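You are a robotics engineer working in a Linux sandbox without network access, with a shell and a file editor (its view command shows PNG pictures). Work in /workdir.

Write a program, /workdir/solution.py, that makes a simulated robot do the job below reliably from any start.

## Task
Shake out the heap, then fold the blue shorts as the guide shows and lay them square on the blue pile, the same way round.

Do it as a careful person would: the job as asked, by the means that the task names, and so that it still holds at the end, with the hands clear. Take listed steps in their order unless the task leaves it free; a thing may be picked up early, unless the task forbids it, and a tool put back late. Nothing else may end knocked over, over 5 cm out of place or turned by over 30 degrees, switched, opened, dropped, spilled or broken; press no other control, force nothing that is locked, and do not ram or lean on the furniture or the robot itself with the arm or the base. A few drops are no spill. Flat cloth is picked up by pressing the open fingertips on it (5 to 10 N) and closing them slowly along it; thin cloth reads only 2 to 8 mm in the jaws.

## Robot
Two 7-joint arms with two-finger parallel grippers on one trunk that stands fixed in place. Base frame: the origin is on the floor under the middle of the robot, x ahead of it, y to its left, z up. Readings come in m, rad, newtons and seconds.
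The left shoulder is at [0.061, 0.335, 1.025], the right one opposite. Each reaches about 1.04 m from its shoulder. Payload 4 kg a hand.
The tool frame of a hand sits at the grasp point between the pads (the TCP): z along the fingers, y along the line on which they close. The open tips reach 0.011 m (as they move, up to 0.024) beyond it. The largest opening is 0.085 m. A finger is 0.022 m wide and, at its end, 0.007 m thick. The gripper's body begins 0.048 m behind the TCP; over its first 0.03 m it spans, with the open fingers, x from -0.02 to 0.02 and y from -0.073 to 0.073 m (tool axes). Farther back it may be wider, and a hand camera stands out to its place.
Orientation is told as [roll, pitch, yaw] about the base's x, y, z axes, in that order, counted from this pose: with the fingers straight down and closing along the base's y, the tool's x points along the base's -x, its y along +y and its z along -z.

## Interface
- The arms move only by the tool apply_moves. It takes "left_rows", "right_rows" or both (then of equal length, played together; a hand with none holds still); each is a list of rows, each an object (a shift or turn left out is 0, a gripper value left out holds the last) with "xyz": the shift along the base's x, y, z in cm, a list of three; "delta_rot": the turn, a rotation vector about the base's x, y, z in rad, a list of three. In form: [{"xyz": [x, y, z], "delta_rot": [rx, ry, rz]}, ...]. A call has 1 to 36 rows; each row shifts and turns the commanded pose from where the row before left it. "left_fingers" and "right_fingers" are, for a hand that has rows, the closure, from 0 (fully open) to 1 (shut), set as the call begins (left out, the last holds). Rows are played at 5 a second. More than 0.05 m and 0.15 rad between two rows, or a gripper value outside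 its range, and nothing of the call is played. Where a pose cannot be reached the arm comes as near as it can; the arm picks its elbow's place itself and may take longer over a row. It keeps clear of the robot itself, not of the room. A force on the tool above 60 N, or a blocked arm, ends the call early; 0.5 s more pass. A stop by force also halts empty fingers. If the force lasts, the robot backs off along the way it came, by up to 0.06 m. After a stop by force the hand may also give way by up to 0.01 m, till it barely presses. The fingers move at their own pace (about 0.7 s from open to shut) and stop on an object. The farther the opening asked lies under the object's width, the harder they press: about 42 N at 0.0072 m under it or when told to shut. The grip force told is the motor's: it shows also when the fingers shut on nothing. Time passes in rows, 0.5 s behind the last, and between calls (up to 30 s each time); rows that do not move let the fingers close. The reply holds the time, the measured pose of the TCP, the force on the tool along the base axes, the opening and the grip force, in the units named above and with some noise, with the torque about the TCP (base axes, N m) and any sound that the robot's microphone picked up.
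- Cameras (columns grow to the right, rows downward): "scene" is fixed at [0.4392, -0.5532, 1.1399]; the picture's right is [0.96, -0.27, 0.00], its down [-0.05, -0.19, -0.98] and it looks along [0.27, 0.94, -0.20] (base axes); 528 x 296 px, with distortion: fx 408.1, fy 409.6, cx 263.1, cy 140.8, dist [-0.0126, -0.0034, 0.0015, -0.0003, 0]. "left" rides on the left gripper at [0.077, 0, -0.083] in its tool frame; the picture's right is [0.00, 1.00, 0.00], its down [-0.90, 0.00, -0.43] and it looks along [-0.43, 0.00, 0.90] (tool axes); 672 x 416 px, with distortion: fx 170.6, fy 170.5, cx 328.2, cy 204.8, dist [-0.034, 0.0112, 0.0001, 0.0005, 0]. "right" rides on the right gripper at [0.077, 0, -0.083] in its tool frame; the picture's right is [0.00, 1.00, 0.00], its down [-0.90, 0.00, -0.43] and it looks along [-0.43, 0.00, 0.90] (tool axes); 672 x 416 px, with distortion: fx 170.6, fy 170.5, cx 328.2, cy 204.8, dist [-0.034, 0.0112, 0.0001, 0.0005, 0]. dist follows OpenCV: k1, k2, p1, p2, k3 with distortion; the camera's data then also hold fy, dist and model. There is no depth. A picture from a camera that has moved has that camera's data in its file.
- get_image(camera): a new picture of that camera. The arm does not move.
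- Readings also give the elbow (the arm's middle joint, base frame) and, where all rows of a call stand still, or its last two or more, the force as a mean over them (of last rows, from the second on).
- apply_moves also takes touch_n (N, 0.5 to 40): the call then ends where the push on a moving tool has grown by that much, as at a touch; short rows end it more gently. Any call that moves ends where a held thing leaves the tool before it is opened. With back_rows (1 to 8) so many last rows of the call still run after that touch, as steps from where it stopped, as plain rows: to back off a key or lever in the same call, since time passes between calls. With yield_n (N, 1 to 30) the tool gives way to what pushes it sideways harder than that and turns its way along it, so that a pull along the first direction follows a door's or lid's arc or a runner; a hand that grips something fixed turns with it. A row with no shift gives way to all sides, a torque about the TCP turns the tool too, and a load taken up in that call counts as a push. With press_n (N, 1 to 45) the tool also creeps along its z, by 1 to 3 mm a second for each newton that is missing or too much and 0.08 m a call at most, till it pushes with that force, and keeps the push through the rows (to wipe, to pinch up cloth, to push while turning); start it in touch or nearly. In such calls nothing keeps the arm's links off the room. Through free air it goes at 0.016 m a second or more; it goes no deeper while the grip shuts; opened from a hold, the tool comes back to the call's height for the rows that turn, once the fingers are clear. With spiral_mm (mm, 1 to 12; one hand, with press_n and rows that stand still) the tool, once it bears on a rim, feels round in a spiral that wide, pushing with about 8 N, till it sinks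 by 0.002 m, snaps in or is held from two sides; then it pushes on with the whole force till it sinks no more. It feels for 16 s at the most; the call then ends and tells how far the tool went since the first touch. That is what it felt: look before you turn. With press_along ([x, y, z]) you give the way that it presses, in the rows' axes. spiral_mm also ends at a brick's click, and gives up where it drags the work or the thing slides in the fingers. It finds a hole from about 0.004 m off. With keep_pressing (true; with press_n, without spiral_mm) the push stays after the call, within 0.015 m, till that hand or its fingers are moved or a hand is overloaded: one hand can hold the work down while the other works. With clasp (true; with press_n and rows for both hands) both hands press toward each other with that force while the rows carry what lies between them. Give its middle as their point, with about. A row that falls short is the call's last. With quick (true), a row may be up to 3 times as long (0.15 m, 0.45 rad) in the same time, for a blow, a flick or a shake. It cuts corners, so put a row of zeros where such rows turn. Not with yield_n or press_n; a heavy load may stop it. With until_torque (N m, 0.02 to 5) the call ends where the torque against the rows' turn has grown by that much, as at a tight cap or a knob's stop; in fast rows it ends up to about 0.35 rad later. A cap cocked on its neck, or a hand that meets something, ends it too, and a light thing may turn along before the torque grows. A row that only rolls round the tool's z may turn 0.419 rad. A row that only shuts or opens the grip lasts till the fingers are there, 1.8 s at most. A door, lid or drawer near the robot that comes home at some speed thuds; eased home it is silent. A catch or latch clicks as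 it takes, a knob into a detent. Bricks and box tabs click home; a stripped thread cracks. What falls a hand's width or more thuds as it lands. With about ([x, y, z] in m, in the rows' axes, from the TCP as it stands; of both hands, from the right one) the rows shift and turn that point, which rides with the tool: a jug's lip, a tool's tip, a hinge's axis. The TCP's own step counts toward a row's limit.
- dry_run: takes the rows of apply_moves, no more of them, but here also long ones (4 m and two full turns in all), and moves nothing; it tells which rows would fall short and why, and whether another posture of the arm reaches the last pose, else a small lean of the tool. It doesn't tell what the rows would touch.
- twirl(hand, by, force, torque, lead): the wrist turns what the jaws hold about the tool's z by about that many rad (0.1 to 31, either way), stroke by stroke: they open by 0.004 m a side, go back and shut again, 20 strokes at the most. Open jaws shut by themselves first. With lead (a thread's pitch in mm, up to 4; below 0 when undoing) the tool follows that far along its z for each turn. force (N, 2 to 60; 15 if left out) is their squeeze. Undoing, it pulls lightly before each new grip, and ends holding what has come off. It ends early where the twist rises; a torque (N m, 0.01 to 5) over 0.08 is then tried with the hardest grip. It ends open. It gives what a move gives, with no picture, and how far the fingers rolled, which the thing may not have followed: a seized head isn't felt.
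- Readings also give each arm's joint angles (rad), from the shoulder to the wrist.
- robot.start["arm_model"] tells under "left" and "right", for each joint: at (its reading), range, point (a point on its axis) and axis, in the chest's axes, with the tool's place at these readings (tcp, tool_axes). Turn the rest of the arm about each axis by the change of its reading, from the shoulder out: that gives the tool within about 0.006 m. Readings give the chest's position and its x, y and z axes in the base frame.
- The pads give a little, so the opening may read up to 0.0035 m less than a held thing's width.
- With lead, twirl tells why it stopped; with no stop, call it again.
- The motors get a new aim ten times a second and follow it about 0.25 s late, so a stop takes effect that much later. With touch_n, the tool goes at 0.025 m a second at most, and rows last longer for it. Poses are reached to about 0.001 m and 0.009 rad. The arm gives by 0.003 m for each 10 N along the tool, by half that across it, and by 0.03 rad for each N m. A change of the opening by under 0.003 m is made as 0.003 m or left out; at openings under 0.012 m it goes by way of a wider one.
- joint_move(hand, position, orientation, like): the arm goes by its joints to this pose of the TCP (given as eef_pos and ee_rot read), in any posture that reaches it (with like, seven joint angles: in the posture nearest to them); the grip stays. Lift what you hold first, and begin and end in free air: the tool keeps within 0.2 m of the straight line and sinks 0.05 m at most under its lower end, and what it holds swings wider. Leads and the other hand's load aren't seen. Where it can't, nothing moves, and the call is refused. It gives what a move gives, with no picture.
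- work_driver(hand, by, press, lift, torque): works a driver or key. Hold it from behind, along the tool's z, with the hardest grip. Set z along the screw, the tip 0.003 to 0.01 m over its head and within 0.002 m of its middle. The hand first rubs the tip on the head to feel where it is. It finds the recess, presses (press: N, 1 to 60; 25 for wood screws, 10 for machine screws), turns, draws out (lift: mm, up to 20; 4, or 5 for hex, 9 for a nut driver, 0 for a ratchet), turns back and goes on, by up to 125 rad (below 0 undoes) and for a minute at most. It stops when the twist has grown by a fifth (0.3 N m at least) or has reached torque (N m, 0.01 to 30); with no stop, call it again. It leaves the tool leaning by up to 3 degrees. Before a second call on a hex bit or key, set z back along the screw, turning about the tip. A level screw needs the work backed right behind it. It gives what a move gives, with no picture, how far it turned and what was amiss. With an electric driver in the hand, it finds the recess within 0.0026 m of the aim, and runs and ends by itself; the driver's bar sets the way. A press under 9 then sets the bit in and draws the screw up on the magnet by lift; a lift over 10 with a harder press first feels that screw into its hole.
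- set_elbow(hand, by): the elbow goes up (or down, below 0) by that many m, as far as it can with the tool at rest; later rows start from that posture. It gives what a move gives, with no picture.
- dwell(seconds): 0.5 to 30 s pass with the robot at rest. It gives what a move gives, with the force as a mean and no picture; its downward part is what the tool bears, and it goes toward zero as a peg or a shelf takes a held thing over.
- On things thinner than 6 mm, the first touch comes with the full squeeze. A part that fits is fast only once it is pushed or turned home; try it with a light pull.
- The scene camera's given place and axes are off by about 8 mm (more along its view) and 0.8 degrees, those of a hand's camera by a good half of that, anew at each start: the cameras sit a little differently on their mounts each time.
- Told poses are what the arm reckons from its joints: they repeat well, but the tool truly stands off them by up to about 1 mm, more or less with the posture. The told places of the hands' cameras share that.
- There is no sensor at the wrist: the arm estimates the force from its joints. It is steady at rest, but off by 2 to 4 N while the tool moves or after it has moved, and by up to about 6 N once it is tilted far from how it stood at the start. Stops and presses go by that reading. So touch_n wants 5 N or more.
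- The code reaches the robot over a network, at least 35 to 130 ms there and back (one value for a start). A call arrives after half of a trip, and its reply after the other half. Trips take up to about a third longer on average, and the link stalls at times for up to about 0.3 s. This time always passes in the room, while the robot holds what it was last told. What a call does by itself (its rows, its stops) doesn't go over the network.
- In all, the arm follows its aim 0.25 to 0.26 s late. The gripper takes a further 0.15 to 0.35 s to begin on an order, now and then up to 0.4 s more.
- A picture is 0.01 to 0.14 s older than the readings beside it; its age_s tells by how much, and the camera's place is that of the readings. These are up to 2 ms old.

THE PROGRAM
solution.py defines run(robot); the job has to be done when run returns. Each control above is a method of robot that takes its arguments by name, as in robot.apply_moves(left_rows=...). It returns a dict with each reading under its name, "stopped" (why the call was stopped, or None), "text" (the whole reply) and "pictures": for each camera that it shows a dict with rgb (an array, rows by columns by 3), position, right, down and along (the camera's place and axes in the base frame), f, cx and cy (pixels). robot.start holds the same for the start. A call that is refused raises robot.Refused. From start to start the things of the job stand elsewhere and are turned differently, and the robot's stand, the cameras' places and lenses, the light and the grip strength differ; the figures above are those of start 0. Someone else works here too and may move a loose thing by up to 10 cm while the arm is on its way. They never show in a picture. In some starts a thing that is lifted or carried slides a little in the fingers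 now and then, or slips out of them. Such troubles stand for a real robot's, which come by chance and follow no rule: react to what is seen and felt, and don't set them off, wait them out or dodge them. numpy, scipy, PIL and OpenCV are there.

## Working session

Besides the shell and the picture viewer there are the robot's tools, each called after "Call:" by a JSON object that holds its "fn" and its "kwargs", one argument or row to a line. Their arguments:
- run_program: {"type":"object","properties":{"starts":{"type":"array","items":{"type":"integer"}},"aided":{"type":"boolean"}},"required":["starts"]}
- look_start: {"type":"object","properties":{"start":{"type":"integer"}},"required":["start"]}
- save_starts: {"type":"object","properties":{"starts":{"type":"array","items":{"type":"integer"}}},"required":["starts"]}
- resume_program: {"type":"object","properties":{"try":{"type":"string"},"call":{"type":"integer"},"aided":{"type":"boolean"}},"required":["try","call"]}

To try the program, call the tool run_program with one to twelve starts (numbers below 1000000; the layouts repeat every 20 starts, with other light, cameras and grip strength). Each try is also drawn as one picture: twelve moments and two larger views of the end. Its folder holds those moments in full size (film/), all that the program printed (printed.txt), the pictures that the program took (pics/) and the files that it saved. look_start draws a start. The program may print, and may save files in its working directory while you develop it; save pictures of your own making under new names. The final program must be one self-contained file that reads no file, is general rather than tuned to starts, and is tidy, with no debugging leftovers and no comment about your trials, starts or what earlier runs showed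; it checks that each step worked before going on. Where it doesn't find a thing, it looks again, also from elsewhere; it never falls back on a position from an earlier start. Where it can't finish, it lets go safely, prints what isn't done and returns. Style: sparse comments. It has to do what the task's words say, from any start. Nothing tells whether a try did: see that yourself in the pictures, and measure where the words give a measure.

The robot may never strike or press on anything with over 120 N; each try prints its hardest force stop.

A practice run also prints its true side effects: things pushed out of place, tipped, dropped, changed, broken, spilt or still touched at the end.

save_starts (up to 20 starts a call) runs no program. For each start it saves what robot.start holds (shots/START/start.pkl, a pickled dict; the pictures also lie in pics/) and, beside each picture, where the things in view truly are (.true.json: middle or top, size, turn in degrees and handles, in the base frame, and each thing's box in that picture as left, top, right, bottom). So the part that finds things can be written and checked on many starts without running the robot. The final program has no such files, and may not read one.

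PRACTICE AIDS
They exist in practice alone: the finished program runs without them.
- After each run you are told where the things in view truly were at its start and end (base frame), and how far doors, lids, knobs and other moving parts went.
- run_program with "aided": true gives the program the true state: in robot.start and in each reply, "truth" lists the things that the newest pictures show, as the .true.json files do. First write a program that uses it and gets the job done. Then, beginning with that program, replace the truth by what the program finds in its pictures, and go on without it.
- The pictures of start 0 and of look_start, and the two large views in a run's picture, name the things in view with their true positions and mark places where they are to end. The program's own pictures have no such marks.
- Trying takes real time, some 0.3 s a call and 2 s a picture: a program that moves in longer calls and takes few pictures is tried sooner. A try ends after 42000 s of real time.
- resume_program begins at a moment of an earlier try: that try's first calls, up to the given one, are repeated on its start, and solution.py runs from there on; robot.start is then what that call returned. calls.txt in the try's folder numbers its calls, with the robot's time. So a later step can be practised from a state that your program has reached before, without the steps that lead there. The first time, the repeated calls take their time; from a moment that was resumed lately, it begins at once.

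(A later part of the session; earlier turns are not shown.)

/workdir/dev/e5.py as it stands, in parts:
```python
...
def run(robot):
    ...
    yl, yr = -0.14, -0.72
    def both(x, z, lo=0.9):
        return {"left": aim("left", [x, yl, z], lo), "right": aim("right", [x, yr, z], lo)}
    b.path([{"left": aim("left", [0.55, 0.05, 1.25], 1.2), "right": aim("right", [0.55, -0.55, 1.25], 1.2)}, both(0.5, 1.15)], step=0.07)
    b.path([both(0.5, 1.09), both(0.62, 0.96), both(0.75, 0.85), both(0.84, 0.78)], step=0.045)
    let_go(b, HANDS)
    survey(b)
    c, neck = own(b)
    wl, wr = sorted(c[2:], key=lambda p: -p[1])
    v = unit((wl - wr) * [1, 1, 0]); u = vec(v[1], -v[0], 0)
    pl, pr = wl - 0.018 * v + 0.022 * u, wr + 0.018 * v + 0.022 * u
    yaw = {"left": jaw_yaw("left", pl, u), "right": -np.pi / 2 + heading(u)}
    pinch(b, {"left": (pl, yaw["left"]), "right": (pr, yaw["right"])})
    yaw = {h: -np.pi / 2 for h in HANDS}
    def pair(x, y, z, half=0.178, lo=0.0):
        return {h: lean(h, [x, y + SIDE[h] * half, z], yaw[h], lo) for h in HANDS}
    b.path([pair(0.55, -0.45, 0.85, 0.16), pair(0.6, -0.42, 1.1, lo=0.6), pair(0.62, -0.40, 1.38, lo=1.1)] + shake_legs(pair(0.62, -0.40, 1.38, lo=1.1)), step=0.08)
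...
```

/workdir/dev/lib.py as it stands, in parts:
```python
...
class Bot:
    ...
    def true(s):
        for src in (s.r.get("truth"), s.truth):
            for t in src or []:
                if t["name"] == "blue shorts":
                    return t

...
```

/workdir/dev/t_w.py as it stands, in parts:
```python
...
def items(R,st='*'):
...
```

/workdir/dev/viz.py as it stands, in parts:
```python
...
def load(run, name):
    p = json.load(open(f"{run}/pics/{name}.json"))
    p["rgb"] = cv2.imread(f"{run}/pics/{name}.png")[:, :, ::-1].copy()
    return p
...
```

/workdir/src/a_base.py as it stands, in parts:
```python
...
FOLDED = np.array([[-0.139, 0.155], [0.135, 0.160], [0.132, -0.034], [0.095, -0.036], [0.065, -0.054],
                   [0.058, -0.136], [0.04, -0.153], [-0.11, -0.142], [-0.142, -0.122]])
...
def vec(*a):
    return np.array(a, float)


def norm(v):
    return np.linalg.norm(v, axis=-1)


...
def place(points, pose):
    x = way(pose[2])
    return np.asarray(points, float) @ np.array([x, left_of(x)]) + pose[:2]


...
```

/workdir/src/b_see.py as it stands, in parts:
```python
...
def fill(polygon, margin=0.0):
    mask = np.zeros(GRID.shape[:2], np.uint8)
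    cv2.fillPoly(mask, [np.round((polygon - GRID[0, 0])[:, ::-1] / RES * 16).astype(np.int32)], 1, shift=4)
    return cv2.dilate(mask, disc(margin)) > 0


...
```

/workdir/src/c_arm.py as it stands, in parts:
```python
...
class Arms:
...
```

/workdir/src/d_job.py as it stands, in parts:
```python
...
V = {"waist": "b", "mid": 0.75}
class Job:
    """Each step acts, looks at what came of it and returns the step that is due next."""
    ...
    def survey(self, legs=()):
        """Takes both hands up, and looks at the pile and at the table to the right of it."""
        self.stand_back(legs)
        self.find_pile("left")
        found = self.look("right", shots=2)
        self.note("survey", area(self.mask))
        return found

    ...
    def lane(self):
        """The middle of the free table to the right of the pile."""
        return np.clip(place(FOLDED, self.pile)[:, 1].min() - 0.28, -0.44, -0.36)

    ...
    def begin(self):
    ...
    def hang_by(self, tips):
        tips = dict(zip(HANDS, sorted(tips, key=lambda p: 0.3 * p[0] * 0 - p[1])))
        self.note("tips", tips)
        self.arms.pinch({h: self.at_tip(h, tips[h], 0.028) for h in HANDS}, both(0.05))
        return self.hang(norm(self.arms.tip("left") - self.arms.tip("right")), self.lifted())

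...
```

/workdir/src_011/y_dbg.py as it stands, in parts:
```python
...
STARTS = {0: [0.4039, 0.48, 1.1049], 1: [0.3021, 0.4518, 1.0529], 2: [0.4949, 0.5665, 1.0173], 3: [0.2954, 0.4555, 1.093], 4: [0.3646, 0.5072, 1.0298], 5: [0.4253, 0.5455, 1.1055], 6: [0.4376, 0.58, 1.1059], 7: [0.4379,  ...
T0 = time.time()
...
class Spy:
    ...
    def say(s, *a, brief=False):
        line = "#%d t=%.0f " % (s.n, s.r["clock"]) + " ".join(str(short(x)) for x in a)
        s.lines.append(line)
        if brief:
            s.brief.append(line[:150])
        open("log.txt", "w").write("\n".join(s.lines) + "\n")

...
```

```bash
cd /workdir && for f in src/e_run.py src/y_dbg.py src/z_exp.py src/z_dry.py dev/mk.sh dev/mkx.sh dev/mock.py dev/lg.py dev/tv.py dev/fin.py; do echo "=== $f"; cat $f; done
```

```text
=== src/e_run.py

def run(robot):
    job = Job(robot)
    job.begin()
    for _ in range(8):
        try:
            job.attempt()
            return
        except Trouble as trouble:
            print("Again:", trouble)
=== src/y_dbg.py


# ================================================================ practice wrapper
import time, traceback
STARTS = {0: [0.4039, 0.48, 1.1049], 1: [0.3021, 0.4518, 1.0529], 2: [0.4949, 0.5665, 1.0173], 3: [0.2954, 0.4555, 1.093], 4: [0.3646, 0.5072, 1.0298], 5: [0.4253, 0.5455, 1.1055], 6: [0.4376, 0.58, 1.1059], 7: [0.4379, 0.6115, 1.0493], 8: [0.415, 0.6058, 1.061], 9: [0.4703, 0.5301, 1.0746], 10: [0.5094, 0.5539, 1.0109], 11: [0.4511, 0.5976, 0.9967], 12: [0.4482, 0.489, 1.0461], 13: [0.4095, 0.5127, 1.1056], 14: [0.4457, 0.5342, 1.0975], 15: [0.4187, 0.6063, 1.0518], 16: [0.4122, 0.4725, 1.0924], 17: [0.33, 0.4812, 1.0245], 18: [0.4308, 0.5578, 1.0819], 19: [0.4559, 0.5987, 1.059]}
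T0 = time.time()


class Stop(Exception):
    pass


def short(a):
    if isinstance(a, dict):
        return {k: short(v) for k, v in a.items()}
    if isinstance(a, np.ndarray):
        return np.round(a, 3).tolist()
    if isinstance(a, (list, tuple)):
        return [short(x) for x in a]
    return round(float(a), 3) if isinstance(a, (float, np.floating)) else a


class Spy:
    def __init__(s, robot, cap):
        s.robot, s.start, s.Refused, s.n, s.cap, s.r, s.truth = robot, robot.start, robot.Refused, 0, cap, robot.start, None
        s.lines, s.brief, s.pics = [], [], 0

    def say(s, *a, brief=False):
        line = "#%d t=%.0f " % (s.n, s.r["clock"]) + " ".join(str(short(x)) for x in a)
        s.lines.append(line)
        if brief:
            s.brief.append(line[:150])
        open("log.txt", "w").write("\n".join(s.lines) + "\n")

    def __getattr__(s, name):
        def call(**kw):
            if s.r["clock"] > s.cap and name != "get_image":
                raise Stop()
            s.n += 1
            r = getattr(s.robot, name)(**kw)
            s.truth = r.get("truth") or s.truth
            if name == "get_image":
                s.pics += 1
            else:
                s.r = r
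                extra = [l[:260] for l in r["text"].split("\n") if not l.startswith(("left_", "right_", "chest", "clock", "left joints", "right joints", "stops so far"))]
                s.say("  .", name[:5], [(r[h + "_eef_pos"], round(r[h + "_gripper_width"] * 1e3, 1), np.array(r[h + "_force"]).round(), np.array(r[h + "_joint angles"]).round(1)) for h in HANDS], extra or "")
            return r
        return call


def note(self, tag, *a):
    spy = self.arms.robot
    if tag in ("hang1", "hang2", "laid2", "placed"):
        spy.get_image(camera="scene")
    t = [t for t in spy.truth or [] if t["name"] == "blue shorts"]
    spy.say(tag, 'p%d' % (spy.pics - 1), *a)
    if tag == "pile":
        spy.say("    true", [(t["centre"], t["yaw"]) for t in spy.truth or [] if t["name"].startswith("folded")])
    elif t:
        spy.say("    true", t[0]["own_corners"], t[0]["neck"], t[0]["lies_open"], t[0]["top_z"])
    if tag in ("survey", "fold1", "fold2", "placed"):
        spy.brief.append("%s@%.0f" % (tag, spy.r["clock"]) + ("(%.2f)" % t[0]["lies_open"] if t and tag == "survey" else ""))


Job.note = note
=== src/z_exp.py


def variant(k):
    return {"lay": "ABC"[k % 3], "mid": "ab"[k // 3 % 2], "gap2": (0.04, 0.06)[k % 2], "press2": (7, 10)[k // 6 % 2]}


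def run(robot):
    k = min(STARTS, key=lambda i: norm(vec(*STARTS[i]) - robot.start["left_eef_pos"]))
    V.update(variant(k))
    spy = Spy(robot, 245)
    spy.say(k, V, brief=True)
    job = Job(spy)
    try:
        job.begin()
        for _ in range(8):
            try:
                job.attempt()
                break
            except Trouble as trouble:
                spy.say("TROUBLE", str(trouble)[:70], brief=True)
    except Stop:
        pass
    except Exception:
        spy.brief.append(traceback.format_exc()[-700:])
    print(" | ".join(spy.brief), "real", int(time.time() - T0))
=== src/z_dry.py


def run(robot):
    global find_waist, find_hems, plan_fold
    spy = Spy(robot, 400)
    job = Job(spy)
    arms = job.arms
    real_grip, real_pinch = Arms.grip, Arms.pinch
    Arms.has_cloth = lambda self, hand: True
    def grip(self, gaps, rows=1, **args):
        args.pop("press_n", None); args.pop("press_along", None)
        real_grip(self, gaps, rows, **args)
    def pinch(self, poses, gaps, via=(), press=7):
        poses = {h: (p + vec(0, 0, 0.10 if p[1] > 0.2 else 0.004), a) for h, (p, a) in poses.items()}
        real_pinch(self, poses, gaps, via, press)
    Arms.grip, Arms.pinch = grip, pinch
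    fake = {}
    real_look = Job.look
    def look(self, hand):
        real_look(self, hand)
        if fake.get("todo"):
            self.mask = fill(np.array(fake["todo"].pop(0)))
        return True
    Job.look = look
    def step(name, f, *a):
        spy.say("=====", name)
        try:
            return f(*a)
        except Trouble as e:
            spy.say("TROUBLE", name, e, brief=True)
    try:
        job.begin()
        y = job.pile[1]
        fake["todo"] = [[[0.57, y + 0.28], [0.8, y + 0.5], [0.7, y + 0.6]], [[0.6, y - 0.28], [0.85, y - 0.5], [0.75, y - 0.6]],
                        [[0.55, -0.31], [0.9, -0.13], [0.92, -0.73], [0.58, -0.64]]]
        c = np.clip(y - 0.43, -0.43, -0.36)
        flat = place([[0, .16], [.25, .27], [.42, .28], [.43, .02], [.26, 0], [.43, -.02], [.42, -.2], [.25, -.2], [0, -.16]], vec(0.47, c, 0))
        fake["todo"] = []
        V["lay"] = "C" if y > 0 else "B"
        V["mid"] = "a" if int(round(robot.start["left_eef_pos"][0] * 1e4)) % 2 else "b"; spy.say(V, brief=True)
        job.survey()
        held = step("fold1", job.fold_legs, vec(0.47, c, 0), flat[[3, 5]])
        job.mask = fill(place([[0, 0], [.26, 0], [.44, 0.02], [.43, .29], [.25, .28], [0, .165]], held))
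        step("fold2", job.fold_onto_pile, held)
        step("check", job.check)
    except Stop:
        pass
    except Exception:
        spy.brief.append(traceback.format_exc())
    print("\n".join(spy.brief))
=== dev/mk.sh
cat src/a_base.py src/b_see.py src/c_arm.py src/d_job.py src/y_dbg.py src/z_exp.py > solution.py
=== dev/mkx.sh
cat src/a_base.py src/b_see.py src/c_arm.py src/d_job.py src/y_dbg.py src/$1.py > solution.py
python3 -c "compile(open('solution.py').read(),'s','exec')"
=== dev/mock.py
import sys,pickle,numpy as np,os
from scipy.spatial.transform import Rotation as Rot
sys.path.insert(0,'dev'); import viz
ns={}; exec(compile(open('solution.py').read(),'solution.py','exec'),ns)
def L(run,nm):
    p=viz.load(run,nm)
    for k in ("position","right","down","along"): p[k]=np.array(p[k])
    return p
class R:
    class Refused(Exception): pass
    def __init__(s,i):
        s.start=pickle.load(open(f'shots/{i}/start.pkl','rb')); s.r=dict(s.start); s.r['text']='clock'; s.i=i; s.k=0
        s.pics={'right':L(f'runs/008_start{i}','002_right'),'left':L(f'runs/008_start{i}','003_left')}
        s.pics['scene']=None
    def apply_moves(s,**k):
        r=dict(s.r); n=0
        for h in ('left','right'):
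            rows=k.get(h+'_rows')
            if not rows: continue
            assert len(rows)<=36 and n in (0,len(rows)); n=len(rows)
            p=np.array(r[h+'_eef_pos']); A=Rot.from_euler('xyz',r[h+'_ee_rot'])
            for w in rows:
                d=np.array(w.get('xyz',[0,0,0]))/100; e=np.array(w.get('delta_rot',[0,0,0]))
                assert np.linalg.norm(d)<=0.15 and np.linalg.norm(e)<=0.45
                p=p+d; A=Rot.from_rotvec(e)*A
            r[h+'_eef_pos']=p.round(4).tolist(); r[h+'_ee_rot']=A.as_euler('xyz').tolist()
            if h+'_fingers' in k:
                assert 0<=k[h+'_fingers']<=1
                r[h+'_gripper_width']=max(0.004,0.085*(1-k[h+'_fingers']))
        r['clock']+=n*0.2+0.6; s.r=r; return r
    def joint_move(s,hand,position,orientation,like):
        s.r=dict(s.r); s.r[hand+'_eef_pos']=position; s.r[hand+'_ee_rot']=orientation; return s.r
    def get_image(s,camera):
        if len(sys.argv)>2 and s.r['clock']>1.5:
            seq=[(0,'left','003_left'),(8,'right','012_right'),(22,'left','025_left'),(40,'right','037_right')]
            for t,c,n in seq:
                if s.r['clock']>t: s.pics[c]=L('/workdir/runs/008_start5',n if n!='012_right' else '015_right')
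            if s.r['clock']>40: s.pics['left']=L('/workdir/runs/008_start5','003_left')
            if s.r['clock']>55: s.pics['right']=L('/workdir/runs/007_start2','055_right')
        return {'pictures':s.pics}
r=R(int(sys.argv[1])); os.chdir('v'); ns['run'](r); print(r.r['clock'])
=== dev/lg.py
import sys,re,ast,glob
f=glob.glob(f"runs/{sys.argv[1]}_start{sys.argv[2]}/**/log.txt",recursive=True)[0]
lo,hi=(int(sys.argv[3]),int(sys.argv[4])) if len(sys.argv)>3 else (0,9999)
for l in open(f):
    m=re.match(r"#(\d+) t=(\d+)   \. (\w+) (\[\[.*?\]\]\]) ?(.*)",l)
    n=int(l.split()[0][1:])
    if not lo<=n<=hi: continue
    if m:
        d=ast.literal_eval(m[4]); s=''
        for h in d: s+=' | %.3f %.3f %.3f w%.1f F%d q %s'%(*h[0],h[1],sum(x*x for x in h[2])**.5,' '.join('%.1f'%q for q in h[3]))
        e=m[5].replace("hand out of reach, approached as far as the arm can:","").replace("the arm would meet the other arm","ARM").replace("short by","")
        print('#'+m[1],m[2]+s,e[:230])
    else: print(l.strip()[:230])
=== dev/tv.py
"""tv.py RUN spec [box] [res] [cols] ; spec = start:tag[:k],... (start * = all; tag may be pN; k index or *), top views -> v/b.png"""
import sys,glob,os,re; sys.path.insert(0,'dev')
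from viz import *
def pics(r): return [os.path.basename(f)[:-4] for f in sorted(glob.glob(r+'/pics/*.png')) if not os.path.basename(f).startswith('000')]
def tags(r):
    out=[]
    for l in open(r+'/log.txt'):
        m=re.match(r"#(\d+) t=(\d+) (\w+) p(\d+) ?(.*)",l)
        if m: out.append((m[3],int(m[4]),int(m[2]),m[5]))
    return out
def runs(R,st='*'): return sorted(glob.glob(f"runs/{R}_start{st}"),key=lambda r:int(r.split('start')[1]))
if __name__=="__main__":
    R=sys.argv[1]
    box=[float(a) for a in sys.argv[3].split(',')] if len(sys.argv)>3 and sys.argv[3]!='-' else [0.38,1.0,-0.80,-0.04]
    res=float(sys.argv[4]) if len(sys.argv)>4 else 0.0017
    cols=int(sys.argv[5]) if len(sys.argv)>5 else 4
    z=float(sys.argv[6]) if len(sys.argv)>6 else 0.74
    a=[]
    for sp in sys.argv[2].split(','):
        st,tag,*k=sp.split(':')
        for r in runs(R,st):
            ps=pics(r)
            if re.fullmatch(r'p-?\d+',tag): T=[(tag,int(tag[1:]),0,'')]
            else:
                T=[t for t in tags(r) if t[0]==tag]
                if k and k[0]!='*': T=T[int(k[0]):][:1]
            for t in T:
                p=load(r,ps[t[1]])
                if 'scene' in ps[t[1]] or (len(k)>1 and k[1]=='raw'):
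                    H,W=len(np.arange(box[1],box[0],-res)),len(np.arange(box[3],box[2],-res))
                    im=np.zeros((H,W,3),np.uint8); s=cv2.resize(p['rgb'][:,:,::-1],(W,int(W*p['rgb'].shape[0]/p['rgb'].shape[1]))); im[:len(s)]=s[:H]
                else: im=ortho(p,z=z,x=box[:2],y=box[2:],res=res)
                im=cv2.convertScaleAbs(im,alpha=170/max(60,np.percentile(im.mean(2),75)))
                cv2.putText(im,f"s{r.split('start')[1]} {t[0]} p{t[1]} t{t[2]}",(40,30),0,0.55,(0,0,255),2); a.append(im)
    cols=min(cols,len(a))
    while len(a)%cols: a.append(a[0]*0)
    cv2.imwrite('v/b.png',np.vstack([np.hstack(a[i:i+cols]) for i in range(0,len(a),cols)]))
=== dev/fin.py
import sys,glob,os; sys.path.insert(0,'dev')
from viz import *
import tv
r=sys.argv[1] if '/' in sys.argv[1] else glob.glob(f'runs/{sys.argv[1]}_start*')[0]
ps=tv.pics(r); n=int(sys.argv[2]) if len(sys.argv)>2 else 6
a=[]
for nm in ps[-n:]:
    p=load(r,nm); im=p['rgb'][:,:,::-1]
    if 'scene' in nm: im=cv2.resize(im[60:,150:],(672,416),interpolation=cv2.INTER_CUBIC)
    elif p['position'][2]>1.1: im=cv2.resize(ortho(p,z=0.78,x=[0.46,0.46+0.416],y=[p['position'][1]-0.336,p['position'][1]+0.336],res=0.001),(672,416))
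    else: im=cv2.resize(im[40:290,134:538],(672,416),interpolation=cv2.INTER_CUBIC)
    a.append(cv2.convertScaleAbs(np.ascontiguousarray(im),alpha=170/max(60,np.percentile(im.mean(2),75))))
while len(a)%3: a.append(a[0]*0)
cv2.imwrite('v/b.png',np.vstack([np.hstack(a[i:i+3]) for i in range(0,len(a),3)]))
```

```bash
cd /workdir && cat > src/e_run.py <<'EOF'


def run(robot):
    job = Job(robot)
    step = job.begin
    for _ in range(MOST_STEPS):
        try:
            step = step()
        except Trouble as trouble:
            print("Trying again:", trouble)
            step = job.recover
        if step is None:
            break
    else:
        job.give_up()
    print("Not done: " + job.lack if job.lack else "The shorts lie folded on their pile.")
EOF
cat > src/z_exp.py <<'EOF'


CAP = 330


def variant(k):
    return {"waist": "abc"[k % 3]}


def run(robot):
    k = min(STARTS, key=lambda i: norm(vec(*STARTS[i]) - robot.start["left_eef_pos"]))
    V.update(variant(k))
    spy = Spy(robot, CAP)
    spy.say(k, V, brief=True)
    job = Job(spy)
    step = job.begin
    try:
        for _ in range(60):
            name = getattr(step, "func", step).__name__
            spy.say("STEP", name)
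            spy.brief.append(name)
            try:
                step = step()
            except Trouble as trouble:
                spy.say("TROUBLE", str(trouble)[:70], brief=True)
                step = job.recover
            if step is None:
                break
    except Stop:
        pass
    except Exception:
        spy.brief.append(traceback.format_exc()[-700:])
    print(" ".join(spy.brief), "| LACK" if job.lack else "| OK", "real", int(time.time() - T0))
EOF
cat > src/z_dry.py <<'EOF'


def run(robot):
    spy = Spy(robot, 400)
    job = Job(spy)
    arms = job.arms
    real_grip, real_pinch = Arms.grip, Arms.pinch
    Arms.has_cloth = lambda self, hand: True
    Arms.width = lambda self, hand: 0.008
    def grip(self, gaps, rows=1, **args):
        args.pop("press_n", None); args.pop("press_along", None)
        real_grip(self, gaps, rows, **args)
    def pinch(self, poses, gaps, force=7):
        poses = {h: (p + vec(0, 0, 0.004), a) for h, (p, a) in poses.items()}
        real_pinch(self, poses, gaps, force)
    Arms.grip, Arms.pinch = grip, pinch
    real_look = Job.look
    def look(self, hand, shots=1):
        self.mask = fill(place(FOLDED, vec(0.6, -0.4, 0)))
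        return True
    Job.look = look
    Job.decide = lambda self: None
    def step(name, f, *a):
        spy.say("=====", name)
        try:
            return f(*a)
        except Trouble as e:
            spy.say("TROUBLE", name, e, brief=True)
            arms.holding = set()
    k = min(STARTS, key=lambda i: norm(vec(*STARTS[i]) - robot.start["left_eef_pos"]))
    V.update({"waist": "abc"[k % 3], "mid": (0.75, 1.07)[k % 2], "tilt": (0.7, 0.9)[k % 2]})
    spy.say(k, V, brief=True)
    try:
        job.begin()
        c = job.lane()
        flat = place([[0, .18], [.25, .27], [.42, .28], [.43, .02], [.26, 0], [.43, -.02], [.42, -.2], [.25, -.2], [0, -.18]], vec(0.47, c, 0))
        job.survey()
        step("hang_by", job.hang_by, [vec(0.55, c + 0.25), vec(0.8, c - 0.25)])
        step("spread", job.spread, vec(0.5, c, 0), flat[[0, 8]] + [0.03, 0])
        nxt = step("fold1", job.fold_legs, vec(0.47, c, 0), flat[[3, 5]])
        held = nxt.args[0]
        job.mask = fill(place([[0, 0], [.26, 0], [.44, 0.02], [.43, .29], [.25, .28], [0, .175]], held))
        step("fold2", job.fold_onto_pile, held)
        step("smooth", job.smooth)
    except Stop:
        pass
    except Exception:
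        spy.brief.append(traceback.format_exc())
    print("\n".join(spy.brief))
EOF
sed -i 's/if tag in ("survey", "fold1", "fold2", "placed"):/if tag in ("survey", "placed"):/; s/spy.brief.append("%s@%.0f" % (tag, spy.r\["clock"\])/spy.brief.append("@%.0f" % spy.r["clock"]/' src/y_dbg.py && tail -8 src/y_dbg.py
sh dev/mkx.sh z_dry && python3 dev/mock.py 5; python3 - <<'EOF'
import json,glob
for i in range(20):
    t=json.load(open(glob.glob(f'/workdir/shots/{i}/pics/*scene*.true.json')[0]))
    t=t if isinstance(t,list) else t.get('things',t)
    print(i,[(x['name'],x.get('centre'),x.get('yaw')) for x in t if 'shorts' in x['name'] or 'folded' in x['name']])
EOF
```

```text
        spy.say("    true", [(t["centre"], t["yaw"]) for t in spy.truth or [] if t["name"].startswith("folded")])
    elif t:
        spy.say("    true", t[0]["own_corners"], t[0]["neck"], t[0]["lies_open"], t[0]["top_z"])
    if tag in ("survey", "placed"):
        spy.brief.append("@%.0f" % spy.r["clock"] + ("(%.2f)" % t[0]["lies_open"] if t and tag == "survey" else ""))


Job.note = note
#0 t=0 5 {'waist': 'c', 'mid': 1.07, 'tilt': 0.9}
@2
Traceback (most recent call last):
  File "solution.py", line 873, in run
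    step("hang_by", job.hang_by, [vec(0.55, c + 0.25), vec(0.8, c - 0.25)])
    ~~~~^^^^^^^^^^^^^^^^^^^^^^^^^^^^^^^^^^^^^^^^^^^^^^^^^^^^^^^^^^^^^^^^^^^
  File "solution.py", line 861, in step
    return f(*a)
  File "solution.py", line 603, in hang_by
    self.arms.pinch({h: self.at_tip(h, tips[h], 0.028) for h in HANDS}, both(0.05))
    ~~~~~~~~~~~~~~~^^^^^^^^^^^^^^^^^^^^^^^^^^^^^^^^^^^^^^^^^^^^^^^^^^^^^^^^^^^^^^^^
  File "solution.py", line 850, in pinch
    real_pinch(self, poses, gaps, force)
    ~~~~~~~~~~^^^^^^^^^^^^^^^^^^^^^^^^^^
  File "solution.py", line 427, in pinch
    if self.follow(legs, gaps=gaps) > 0.02:
       ~~~~~~~~~~~^^^^^^^^^^^^^^^^^
  File "solution.py", line 404, in follow
    shift, turn = moves[hand] = p1 - p0, Rotation.from_matrix(axes1 @ axes0.T).as_rotvec()
                                         ~~~~~~~~~~~~~~~~~~~~^^^^^^^^^^^^^^^^^
  File "scipy/spatial/transform/_rotation.pyx", line 1159, in scipy.spatial.transform._rotation.Rotation.from_matrix
numpy.linalg.LinAlgError: SVD did not converge

2.4000000000000004
0 [('blue shorts', [0.641, 0.435, 0.767], None), ('folded blue shorts', [0.688, -0.013, 0.759], -66.0), ('folded blue shorts', [0.669, -0.005, 0.743], -67.0)]
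1 [('blue shorts', [0.641, 0.435, 0.767], None), ('folded blue shorts', [0.639, -0.03, 0.759], -91.0), ('folded blue shorts', [0.628, -0.035, 0.743], -92.0)]
2 [('blue shorts', [0.641, 0.435, 0.767], None), ('folded blue shorts', [0.668, 0.08, 0.759], -83.0), ('folded blue shorts', [0.659, 0.079, 0.743], -84.0)]
3 [('blue shorts', [0.641, 0.435, 0.767], None), ('folded blue shorts', [0.653, -0.045, 0.759], -97.0), ('folded blue shorts', [0.642, -0.041, 0.743], -98.0)]
4 [('blue shorts', [0.641, 0.435, 0.767], None), ('folded blue shorts', [0.658, -0.049, 0.759], -99.0), ('folded blue shorts', [0.649, -0.044, 0.743], -100.0)]
5 [('blue shorts', [0.641, 0.435, 0.767], None), ('folded blue shorts', [0.667, 0.056, 0.759], -82.0), ('folded blue shorts', [0.659, 0.055, 0.743], -83.0)]
6 [('blue shorts', [0.641, 0.435, 0.767], None), ('folded blue shorts', [0.682, -0.024, 0.759], -81.0), ('folded blue shorts', [0.673, -0.023, 0.743], -82.0)]
7 [('blue shorts', [0.641, 0.435, 0.767], None), ('folded blue shorts', [0.668, 0.022, 0.759], -94.0), ('folded blue shorts', [0.656, 0.02, 0.743], -95.0)]
8 [('blue shorts', [0.641, 0.435, 0.767], None), ('folded blue shorts', [0.67, 0.033, 0.759], -88.0), ('folded blue shorts', [0.659, 0.029, 0.743], -89.0)]
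9 [('blue shorts', [0.641, 0.435, 0.767], None), ('folded blue shorts', [0.662, -0.026, 0.759], -85.0), ('folded blue shorts', [0.653, -0.028, 0.743], -86.0)]
10 [('blue shorts', [0.641, 0.435, 0.767], None), ('folded blue shorts', [0.664, -0.012, 0.759], -76.0), ('folded blue shorts', [0.653, -0.009, 0.743], -77.0)]
11 [('blue shorts', [0.641, 0.435, 0.767], None), ('folded blue shorts', [0.682, -0.007, 0.759], -93.0), ('folded blue shorts', [0.67, -0.01, 0.743], -94.0)]
12 [('blue shorts', [0.641, 0.435, 0.767], None), ('folded blue shorts', [0.648, 0.044, 0.759], -81.0), ('folded blue shorts', [0.639, 0.044, 0.743], -82.0)]
13 [('blue shorts', [0.641, 0.435, 0.767], None), ('folded blue shorts', [0.663, -0.04, 0.759], -89.0), ('folded blue shorts', [0.652, -0.045, 0.743], -90.0)]
14 [('blue shorts', [0.641, 0.435, 0.767], None), ('folded blue shorts', [0.658, 0.056, 0.759], -88.0), ('folded blue shorts', [0.647, 0.051, 0.743], -89.0)]
15 [('blue shorts', [0.641, 0.435, 0.767], None), ('folded blue shorts', [0.668, 0.036, 0.759], -84.0), ('folded blue shorts', [0.658, 0.035, 0.743], -85.0)]
16 [('blue shorts', [0.641, 0.435, 0.767], None), ('folded blue shorts', [0.666, -0.045, 0.759], -103.0), ('folded blue shorts', [0.66, -0.038, 0.743], -104.0)]
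17 [('blue shorts', [0.641, 0.435, 0.767], None), ('folded blue shorts', [0.631, 0.004, 0.759], -91.0), ('folded blue shorts', [0.62, -0.002, 0.743], -92.0)]
18 [('blue shorts', [0.641, 0.435, 0.767], None), ('folded blue shorts', [0.674, 0.011, 0.759], -88.0), ('folded blue shorts', [0.664, 0.007, 0.743], -89.0)]
19 [('blue shorts', [0.641, 0.435, 0.767], None), ('folded blue shorts', [0.659, 0.049, 0.759], -99.0), ('folded blue shorts', [0.65, 0.054, 0.743], -100.0)]solution.py:129: RuntimeWarning: Mean of empty slice.
  return unit(points[norm(points - tip) < radius].mean(0) - tip)
numpy/_core/_methods.py:136: RuntimeWarning: invalid value encountered in divide
  ret = um.true_divide(
numpy/linalg/_linalg.py:2431: RuntimeWarning: invalid value encountered in det
  r = _umath_linalg.det(a, signature=signature)
```

```bash
cd /workdir && python3 - <<'EOF'
s=open('src/z_dry.py').read()
s=s.replace('''        step("hang_by", job.hang_by, [vec(0.55, c + 0.25), vec(0.8, c - 0.25)])''','''        job.mask = fill(flat)
        step("hang_by", job.hang_by, [flat[2], flat[8]])''')
open('src/z_dry.py','w').write(s)
s=open('src/d_job.py').read()
s=s.replace("key=lambda p: 0.3 * p[0] * 0 - p[1]","key=lambda p: -p[1]")
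open('src/d_job.py','w').write(s)
EOF
sh dev/mkx.sh z_dry && python3 dev/mock.py 5 && cut -c1-160 v/log.txt | grep -v "  \. "
```

```text
#0 t=0 5 {'waist': 'c', 'mid': 1.07, 'tilt': 0.9}
@2
@18
@33
@49
@81
81.39999999999999
#0 t=0 5 {'waist': 'c', 'mid': 1.07, 'tilt': 0.9}
#4 t=1 pile p0 [0.67, 0.055, 0.122] 1.0
#4 t=1     true []
#8 t=2 pile p1 [0.668, 0.072, 0.131] 0.967
#8 t=2     true []
#8 t=2 survey p1 0.076
#8 t=2 ===== hang_by
#8 t=2 tips p1 {'left': [0.89, -0.099], 'right': [0.47, -0.559]}
#19 t=18 pile p2 [0.668, 0.072, 0.131] 0.967
#19 t=18     true []
#19 t=18 survey p2 0.076
#19 t=18 ===== spread
#29 t=33 pile p3 [0.668, 0.072, 0.131] 0.967
#29 t=33     true []
#29 t=33 survey p3 0.076
#29 t=33 ===== fold1
#29 t=33 fold1 p3 {'left': [0.494, -0.379], 'right': [0.878, -0.379]} {'left': 0.06, 'right': 0.085} [[-0.525, 0.859], [-0.004, 0.309]]
#34 t=40 hang1 p4
#41 t=49 pile p5 [0.668, 0.072, 0.131] 0.967
#41 t=49     true []
#41 t=49 survey p5 0.076
#41 t=49 ===== fold2
#41 t=49 fold2 p5 [0.775, -0.086, 3.842] [[0.579, -0.251], [0.749, -0.477]] [0.173, 0.282, 0.44, 1.005]
#47 t=57 hang2 p6 0.226 [8.0, 8.0]
#49 t=61 laid2 p7 0.0
#51 t=64 ===== smooth
#64 t=81 placed p10 [-0.012, -0.015, -0.001, -0.014, -0.008, -0.017, -0.022, -0.018] 1.0
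```

Call:
{"fn": "run_program", "kwargs": {
  "starts": [0,2,3,16,19,17]
}}

```text
start 0: the program ran to its end; ended at 137 s after 54 calls; force stops 0; side effects: none; picture: runs/017_start0/film.png
truly, at the start (base frame, m): blue shorts middle [0.641, 0.435, 0.767], its own corners (two of the hem, then the upper outer ends) [[0.619, 0.484, 0.736], [0.604, 0.354, 0.736], [0.617, 0.365, 0.763], [0.591, 0.42, 0.737]], the middle of its top edge [0.672, 0.358, 0.803], 21% lying open; folded blue shorts middle [0.688, -0.013, 0.759], turned -66.0 degrees; folded blue shorts middle [0.669, -0.005, 0.743], turned -67.0 degrees
truly, at the end (base frame, m): blue shorts middle [0.641, 0.435, 0.767], its own corners (two of the hem, then the upper outer ends) [[0.619, 0.484, 0.736], [0.604, 0.354, 0.736], [0.617, 0.365, 0.763], [0.591, 0.42, 0.737]], the middle of its top edge [0.672, 0.358, 0.803], 21% lying open; folded blue shorts middle [0.683, 0.003, 0.759], turned -68.0 degrees; folded blue shorts middle [0.666, 0.009, 0.743], turned -69.0 degrees
#0 t=0 0 {'waist': 'a', 'mid': 0.75, 'tilt': 0.7}
@22
@48
@68
@92
@137

start 2: the program ran to its end; ended at 149 s after 57 calls; force stops 0; side effects: none; picture: runs/017_start2/film.png
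truly, at the start (base frame, m): blue shorts middle [0.641, 0.435, 0.767], its own corners (two of the hem, then the upper outer ends) [[0.62, 0.484, 0.736], [0.604, 0.354, 0.736], [0.617, 0.365, 0.763], [0.591, 0.42, 0.737]], the middle of its top edge [0.672, 0.358, 0.803], 21% lying open; folded blue shorts middle [0.668, 0.08, 0.759], turned -83.0 degrees; folded blue shorts middle [0.659, 0.079, 0.743], turned -84.0 degrees
truly, at the end (base frame, m): blue shorts middle [0.641, 0.435, 0.767], its own corners (two of the hem, then the upper outer ends) [[0.62, 0.484, 0.736], [0.604, 0.354, 0.736], [0.617, 0.365, 0.763], [0.591, 0.42, 0.737]], the middle of its top edge [0.672, 0.358, 0.803], 21% lying open; folded blue shorts middle [0.656, 0.099, 0.759], turned -84.0 degrees; folded blue shorts middle [0.647, 0.097, 0.743], turned -85.0 degrees
#0 t=0 2 {'waist': 'c', 'mid': 0.75, 'tilt': 0.7}
@21
@44
@66
@89
@148

start 3: the program ran to its end; ended at 157 s after 57 calls; force stops 0; side effects: none; picture: runs/017_start3/film.png
truly, at the start (base frame, m): blue shorts middle [0.641, 0.435, 0.767], its own corners (two of the hem, then the upper outer ends) [[0.619, 0.484, 0.736], [0.604, 0.354, 0.736], [0.617, 0.365, 0.763], [0.591, 0.42, 0.737]], the middle of its top edge [0.672, 0.358, 0.803], 21% lying open; folded blue shorts middle [0.653, -0.045, 0.759], turned -97.0 degrees; folded blue shorts middle [0.642, -0.041, 0.743], turned -98.0 degrees
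truly, at the end (base frame, m): blue shorts middle [0.641, 0.435, 0.767], its own corners (two of the hem, then the upper outer ends) [[0.619, 0.484, 0.736], [0.604, 0.354, 0.736], [0.617, 0.365, 0.763], [0.591, 0.42, 0.737]], the middle of its top edge [0.672, 0.358, 0.803], 21% lying open; folded blue shorts middle [0.642, -0.028, 0.759], turned -98.0 degrees; folded blue shorts middle [0.632, -0.025, 0.743], turned -99.0 degrees
#0 t=0 3 {'waist': 'a', 'mid': 1.07, 'tilt': 0.9}
@21
@47
@67
@94
@156

start 16: the program ran to its end; ended at 154 s after 55 calls; force stops 0; side effects: none; picture: runs/017_start16/film.png
truly, at the start (base frame, m): blue shorts middle [0.641, 0.435, 0.767], its own corners (two of the hem, then the upper outer ends) [[0.62, 0.484, 0.736], [0.604, 0.354, 0.736], [0.617, 0.365, 0.763], [0.591, 0.42, 0.737]], the middle of its top edge [0.672, 0.358, 0.803], 21% lying open; folded blue shorts middle [0.666, -0.045, 0.759], turned -103.0 degrees; folded blue shorts middle [0.66, -0.038, 0.743], turned -104.0 degrees
truly, at the end (base frame, m): blue shorts middle [0.641, 0.435, 0.767], its own corners (two of the hem, then the upper outer ends) [[0.62, 0.484, 0.736], [0.604, 0.354, 0.736], [0.617, 0.365, 0.763], [0.591, 0.42, 0.737]], the middle of its top edge [0.672, 0.358, 0.803], 21% lying open; folded blue shorts middle [0.652, -0.023, 0.759], turned -105.0 degrees; folded blue shorts middle [0.646, -0.016, 0.743], turned -106.0 degrees
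#0 t=0 16 {'waist': 'b', 'mid': 0.75, 'tilt': 0.7}
@21
@47
@68
@92
@154

start 19: the program ran to its end; ended at 131 s after 54 calls; force stops 0; side effects: none; picture: runs/017_start19/film.png
truly, at the start (base frame, m): blue shorts middle [0.641, 0.435, 0.767], its own corners (two of the hem, then the upper outer ends) [[0.619, 0.484, 0.736], [0.604, 0.354, 0.736], [0.617, 0.365, 0.763], [0.591, 0.42, 0.737]], the middle of its top edge [0.672, 0.358, 0.803], 21% lying open; folded blue shorts middle [0.659, 0.049, 0.759], turned -99.0 degrees; folded blue shorts middle [0.65, 0.054, 0.743], turned -100.0 degrees
truly, at the end (base frame, m): blue shorts middle [0.641, 0.435, 0.767], its own corners (two of the hem, then the upper outer ends) [[0.619, 0.484, 0.736], [0.604, 0.354, 0.736], [0.617, 0.365, 0.763], [0.591, 0.42, 0.737]], the middle of its top edge [0.672, 0.358, 0.803], 21% lying open; folded blue shorts middle [0.646, 0.074, 0.759], turned -98.0 degrees; folded blue shorts middle [0.639, 0.073, 0.743], turned -101.0 degrees
#0 t=0 19 {'waist': 'b', 'mid': 1.07, 'tilt': 0.9}
@20
@44
@64
@87
@130

start 17: the program ran to its end; ended at 149 s after 57 calls; force stops 0; side effects: none; picture: runs/017_start17/film.png
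truly, at the start (base frame, m): blue shorts middle [0.641, 0.435, 0.767], its own corners (two of the hem, then the upper outer ends) [[0.62, 0.484, 0.736], [0.604, 0.354, 0.736], [0.617, 0.365, 0.763], [0.591, 0.42, 0.737]], the middle of its top edge [0.672, 0.358, 0.803], 21% lying open; folded blue shorts middle [0.631, 0.004, 0.759], turned -91.0 degrees; folded blue shorts middle [0.62, -0.002, 0.743], turned -92.0 degrees
truly, at the end (base frame, m): blue shorts middle [0.641, 0.435, 0.767], its own corners (two of the hem, then the upper outer ends) [[0.62, 0.484, 0.736], [0.604, 0.354, 0.736], [0.617, 0.365, 0.763], [0.591, 0.42, 0.737]], the middle of its top edge [0.672, 0.358, 0.803], 21% lying open; folded blue shorts middle [0.616, 0.022, 0.759], turned -90.0 degrees; folded blue shorts middle [0.605, 0.015, 0.743], turned -92.0 degrees
#0 t=0 17 {'waist': 'c', 'mid': 1.07, 'tilt': 0.9}
@21
@44
@65
@87
@148
```

```bash
cd /workdir && python3 dev/lg.py 017 3 | cut -c1-330
```

```text
#0 t=0 3 {'waist': 'a', 'mid': 1.07, 'tilt': 0.9}
#1 9 | 0.540 0.450 1.160 w85.2 F1 q -0.3 0.3 -0.0 1.2 -0.0 1.5 0.3 | 0.370 0.068 1.025 w85.2 F0 q 0.9 0.5 0.0 1.3 -0.0 1.4 2.2 
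#2 18 | 0.540 0.450 1.160 w85.2 F1 q -0.3 0.3 -0.0 1.2 -0.0 1.5 0.3 | 0.540 0.000 1.160 w85.2 F1 q 0.8 0.6 0.4 0.7 -0.1 1.7 -0.5 
#3 18 | 0.540 0.450 1.160 w85.2 F1 q -0.3 0.3 -0.0 1.2 -0.0 1.5 0.3 | 0.540 -0.000 1.159 w85.2 F1 q 0.8 0.6 0.4 0.7 -0.1 1.7 -0.5 
#4 t=18 pile p0 [0.66, -0.041, -0.144] 1.0
#4 t=18     true []
#5 21 | 0.541 -0.009 1.160 w85.2 F1 q 0.6 0.6 -0.2 0.7 0.2 1.7 -0.7 | 0.540 -0.418 1.160 w85.2 F1 q 0.1 0.3 0.5 1.2 -0.2 1.5 0.3 
#6 t=21 pile p1 [0.661, -0.04, -0.136] 1.0
#6 t=21     true []
#6 t=21 survey p1 0.076
#6 t=21 ===== hang_by
#6 t=21 tips p1 {'left': [0.89, -0.16], 'right': [0.47, -0.62]}
#7 25 | 0.865 -0.178 0.765 w50.4 F2 q 0.7 1.5 0.1 0.5 0.6 0.3 -0.8 | 0.491 -0.603 0.765 w50.4 F2 q -0.4 0.8 0.3 1.6 -0.3 0.7 1.6 
#8 27 | 0.864 -0.180 0.765 w50.4 F1 q 0.7 1.5 0.1 0.5 0.6 0.3 -0.8 | 0.491 -0.603 0.765 w50.4 F2 q -0.4 0.8 0.3 1.6 -0.3 0.7 1.6 
#9 28 | 0.864 -0.180 0.765 w0.0 F1 q 0.7 1.5 0.1 0.5 0.6 0.3 -0.8 | 0.491 -0.603 0.765 w0.0 F2 q -0.4 0.8 0.3 1.6 -0.3 0.7 1.6 
#10 38 | 0.348 -0.165 1.011 w0.0 F2 q 1.0 0.6 -0.3 1.1 0.3 1.4 -0.2 | 0.347 -0.714 1.009 w0.0 F1 q -0.4 0.5 0.9 1.5 -0.5 1.3 0.5 
#11 41 | 0.836 -0.160 0.786 w0.0 F3 q 0.7 1.3 0.1 0.6 0.5 0.4 -0.5 | 0.840 -0.713 0.793 w0.0 F1 q -0.4 1.3 0.6 0.6 -0.9 0.9 0.4 
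#12 43 | 0.836 -0.161 0.788 w40.0 F2 q 0.7 1.3 0.1 0.6 0.5 0.4 -0.5 | 0.840 -0.713 0.791 w40.0 F1 q -0.4 1.3 0.5 0.6 -0.9 0.9 0.4 
#13 44 | 0.819 -0.158 0.910 w40.0 F6 q 0.7 1.1 0.0 0.8 0.5 0.5 -0.4 | 0.827 -0.711 0.913 w40.0 F1 q -0.4 1.2 0.6 0.6 -0.9 1.0 0.4 
#14 47 | 0.540 -0.007 1.143 w85.2 F1 q 0.7 0.6 0.0 0.7 0.1 1.7 -0.6 | 0.540 -0.421 1.149 w85.2 F1 q 0.3 0.3 0.8 1.2 -0.3 1.5 0.4 
#15 t=47 pile p2 [0.661, -0.04, -0.137] 1.0
#15 t=47     true []
#15 t=47 survey p2 0.076
#15 t=47 ===== spread
#16 50 | 0.521 -0.275 0.769 w45.2 F1 q 0.7 1.3 -0.5 0.6 0.4 1.1 0.6 | 0.522 -0.602 0.765 w45.2 F1 q -0.1 1.0 0.9 1.5 -0.9 1.0 -0.4 
#17 51 | 0.521 -0.275 0.769 w45.2 F1 q 0.7 1.3 -0.5 0.6 0.4 1.1 0.6 | 0.522 -0.602 0.765 w45.2 F1 q -0.1 1.0 0.9 1.5 -0.9 1.0 -0.4 
#18 53 | 0.521 -0.275 0.769 w0.0 F1 q 0.7 1.3 -0.5 0.6 0.4 1.1 0.6 | 0.522 -0.602 0.765 w0.0 F1 q -0.1 1.0 0.9 1.5 -0.9 1.0 -0.4 
#19 62 | 0.481 -0.276 0.773 w0.0 F2 q 1.1 1.2 -0.2 0.9 0.8 1.0 0.0 | 0.480 -0.603 0.773 w0.0 F1 q -0.4 0.8 0.6 2.1 -1.7 0.8 0.7 
#20 64 | 0.481 -0.276 0.773 w44.9 F1 q 1.1 1.2 -0.2 0.9 0.8 1.0 0.0 | 0.481 -0.603 0.773 w45.2 F0 q -0.4 0.8 0.6 2.1 -1.7 0.8 0.7 
#21 65 | 0.469 -0.276 0.884 w44.9 F2 q 1.1 1.0 -0.2 0.8 0.7 1.2 0.1 | 0.468 -0.604 0.884 w45.2 F1 q -0.2 0.6 0.8 2.0 -1.3 0.8 0.3 
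#22 67 | 0.540 -0.010 1.161 w84.8 F1 q 0.6 0.6 -0.1 0.7 0.2 1.7 -0.7 | 0.540 -0.420 1.160 w85.2 F0 q 0.3 0.3 0.8 1.2 -0.3 1.5 0.4 
#23 t=67 pile p3 [0.661, -0.04, -0.137] 1.0
#23 t=67     true []
#23 t=67 survey p3 0.076
#23 t=67 ===== fold1
#23 t=67 fold1 p3 {'left': [0.494, -0.44], 'right': [0.878, -0.44]} {'left': 0.06, 'right': 0.085} [[-0.51, 0.847], [0.022, 0.332]]
#24 71 | 0.493 -0.393 0.870 w60.8 F1 q 1.3 1.1 0.2 0.9 0.7 0.6 -1.3 | 0.872 -0.439 0.834 w85.2 F2 q -0.1 1.1 0.2 0.9 -0.5 0.7 0.5 ['left  row 6 (row 6: ARM;  0.058 m and 0.087 rad)']
#25 73 | 0.489 -0.436 0.765 w60.8 F2 q 1.3 1.4 0.3 0.8 0.8 0.5 -1.4 | 0.873 -0.440 0.767 w85.2 F0 q -0.1 1.2 0.2 0.9 -0.5 0.6 0.5 
#26 75 | 0.489 -0.436 0.765 w60.8 F1 q 1.3 1.4 0.3 0.8 0.8 0.5 -1.4 | 0.875 -0.441 0.770 w85.2 F1 q -0.1 1.2 0.2 0.9 -0.5 0.6 0.5 
#27 77 | 0.490 -0.436 0.765 w0.0 F1 q 1.3 1.4 0.3 0.7 0.8 0.5 -1.4 | 0.874 -0.441 0.769 w0.0 F1 q -0.1 1.2 0.2 0.9 -0.5 0.6 0.5 
#28 80 | 0.611 -0.171 1.135 w0.0 F2 q 0.4 0.7 -0.8 1.0 0.8 1.0 0.3 | 0.768 -0.520 1.136 w0.0 F2 q 0.0 0.7 0.7 0.8 -0.5 1.2 -0.7 
#29 t=80 hang1 p4
#30 86 | 0.758 -0.192 0.779 w0.0 F10 q 0.4 1.2 -0.3 1.1 1.2 -0.1 0.8 | 0.476 -0.438 0.773 w0.0 F1 q 0.3 0.7 0.4 2.3 -1.0 -0.1 -1.4 
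#31 89 | 0.757 -0.193 0.786 w28.9 F6 q 0.4 1.2 -0.3 1.1 1.2 -0.1 0.8 | 0.475 -0.437 0.773 w30.0 F1 q 0.3 0.7 0.4 2.3 -1.0 -0.1 -1.4 
#32 91 | 0.745 -0.174 0.871 w30.0 F1 q 0.2 1.1 -0.7 1.2 1.3 0.1 0.9 | 0.469 -0.429 0.885 w30.0 F2 q 0.9 0.6 1.2 2.2 -0.7 0.4 -1.7 
#33 94 | 0.539 -0.009 1.160 w85.2 F2 q 0.7 0.6 0.1 0.7 0.1 1.7 -0.6 | 0.539 -0.420 1.160 w85.2 F1 q -0.1 0.3 0.1 1.2 -0.1 1.5 0.2 
#34 t=94 pile p5 [0.65, -0.023, -0.148] 1.0
#34 t=94     true []
#34 t=94 survey p5 0.076
#34 t=94 ===== fold2
#34 t=94 fold2 p5 [0.774, -0.174, 3.842] [[0.577, -0.339], [0.747, -0.565]] [0.173, 0.282, 0.44, 1.005]
#35 98 | 0.592 -0.359 0.768 w75.1 F2 q 0.9 1.3 -0.2 0.6 0.2 0.7 -0.1 | 0.729 -0.541 0.765 w75.1 F1 q -0.2 1.2 0.3 0.6 -0.3 1.3 -0.5 
#36 99 | 0.592 -0.359 0.768 w75.1 F2 q 0.9 1.3 -0.2 0.6 0.2 0.7 -0.1 | 0.729 -0.541 0.765 w75.1 F1 q -0.2 1.2 0.3 0.6 -0.3 1.3 -0.5 
#37 101 | 0.592 -0.359 0.768 w0.0 F1 q 0.9 1.3 -0.2 0.6 0.2 0.7 -0.1 | 0.729 -0.541 0.765 w0.0 F1 q -0.2 1.2 0.3 0.6 -0.3 1.3 -0.5 
#38 103 | 0.582 -0.346 1.093 w0.0 F1 q 0.9 0.9 -0.2 0.7 0.2 0.8 -0.1 | 0.721 -0.537 1.099 w0.0 F0 q -0.2 0.8 0.3 0.6 -0.2 1.5 -0.5 
#39 106 | 0.757 0.081 1.098 w0.0 F2 q 0.3 0.8 -0.3 0.6 0.3 1.3 1.3 | 0.726 -0.149 1.098 w0.0 F1 q 0.3 0.7 0.3 0.8 -0.4 1.3 -1.7 
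#40 t=106 hang2 p6 0.227 [8.0, 8.0]
#41 111 | 0.539 0.120 0.794 w0.0 F4 q 0.1 1.1 -0.3 2.4 0.1 -1.4 1.7 | 0.503 -0.118 0.795 w0.0 F4 q 0.8 1.1 0.1 2.5 -0.4 -1.4 -2.0 
#42 t=111 laid2 p7 0.001
#43 112 | 0.540 0.119 0.795 w27.6 F4 q 0.1 1.1 -0.3 2.4 0.1 -1.4 1.7 | 0.504 -0.118 0.795 w27.9 F3 q 0.8 1.1 0.1 2.5 -0.4 -1.4 -2.0 
#44 114 | 0.509 0.124 0.797 w27.9 F1 q -0.3 1.4 -0.9 2.5 -0.0 -1.5 2.5 | 0.475 -0.112 0.797 w27.9 F4 q 0.2 1.4 -0.9 2.5 -0.5 -2.0 -1.2 ['left  row 3 (row 3: joint 4 at its end (1 is at the shoulder);  0.015 m and 0.0 rad)', 'right  row 3 (row 3: joint 4, 6 at its end (1 is at the shoulder);  0.016 m and 0.0 rad)']
#45 117 | 0.530 0.119 0.912 w27.9 F1 q -0.2 0.5 -0.8 2.1 -1.5 -0.2 3.0 | 0.509 -0.117 0.922 w27.9 F2 q -0.3 1.3 -1.9 2.1 -1.4 -1.7 -0.3 ['left  row 3 (row 3: joint 7 at its end (1 is at the shoulder);  0.016 m and 0.105 rad)']
#45 t=117 ===== smooth
#46 124 | 0.622 0.132 0.951 w0.0 F2 q 0.8 0.9 1.0 1.1 -0.7 1.5 0.4 | 0.577 -0.164 0.949 w0.0 F0 q -0.2 1.3 -1.9 1.3 -1.8 -1.9 2.3 
#47 127 | 0.789 0.110 0.858 w0.0 F1 q 0.4 1.2 0.8 0.6 -1.1 1.4 0.4 | 0.662 -0.168 0.858 w0.0 F2 q -0.4 1.5 -1.9 1.3 -1.6 -1.6 2.5 
#48 131 | 0.545 0.129 0.857 w0.0 F3 q 0.8 0.7 0.9 1.8 -1.1 1.0 1.0 | 0.767 -0.070 0.858 w0.0 F1 q 0.0 1.5 -1.9 0.6 -1.6 -1.5 2.9 
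#49 133 | 0.627 0.123 0.858 w0.0 F1 q 0.7 0.9 0.9 1.5 -1.1 1.1 0.9 | 0.770 -0.046 0.858 w0.0 F2 q 0.1 1.5 -1.9 0.5 -1.6 -1.5 2.9 
#50 136 | 0.702 0.116 0.858 w0.0 F1 q 0.5 1.0 0.8 1.1 -1.1 1.2 0.7 | 0.509 -0.125 0.857 w0.0 F0 q -0.4 1.5 -1.9 1.9 -1.6 -1.6 2.1 
#51 139 | 0.533 0.051 0.857 w0.0 F1 q 0.9 0.7 0.8 1.7 -1.1 0.9 1.0 | 0.590 -0.143 0.858 w0.0 F1 q -0.4 1.6 -1.9 1.6 -1.6 -1.6 2.3 
#52 140 | 0.536 0.045 0.979 w0.0 F1 q 1.0 0.8 1.0 1.2 -0.6 1.5 0.4 | 0.593 -0.136 0.979 w0.0 F0 q -0.1 1.2 -1.7 1.1 -1.9 -1.9 2.5 
#53 142 | 0.539 0.006 1.159 w85.2 F2 q 1.1 0.7 1.2 0.8 -0.6 1.8 -0.3 | 0.541 -0.420 1.159 w85.2 F1 q -0.9 0.8 -1.8 1.2 -2.1 -1.9 2.6 
#54 156 | 0.539 0.006 1.159 w85.2 F3 q 1.1 0.7 1.2 0.8 -0.6 1.8 -0.3 | 0.540 -0.420 1.160 w85.2 F1 q -0.3 0.3 -0.1 1.2 -0.0 1.5 0.2 
#57 t=156 placed p10 [-0.01, -0.017, -0.009, -0.014, -0.006, -0.013, -0.01, -0.009] 1.0
```

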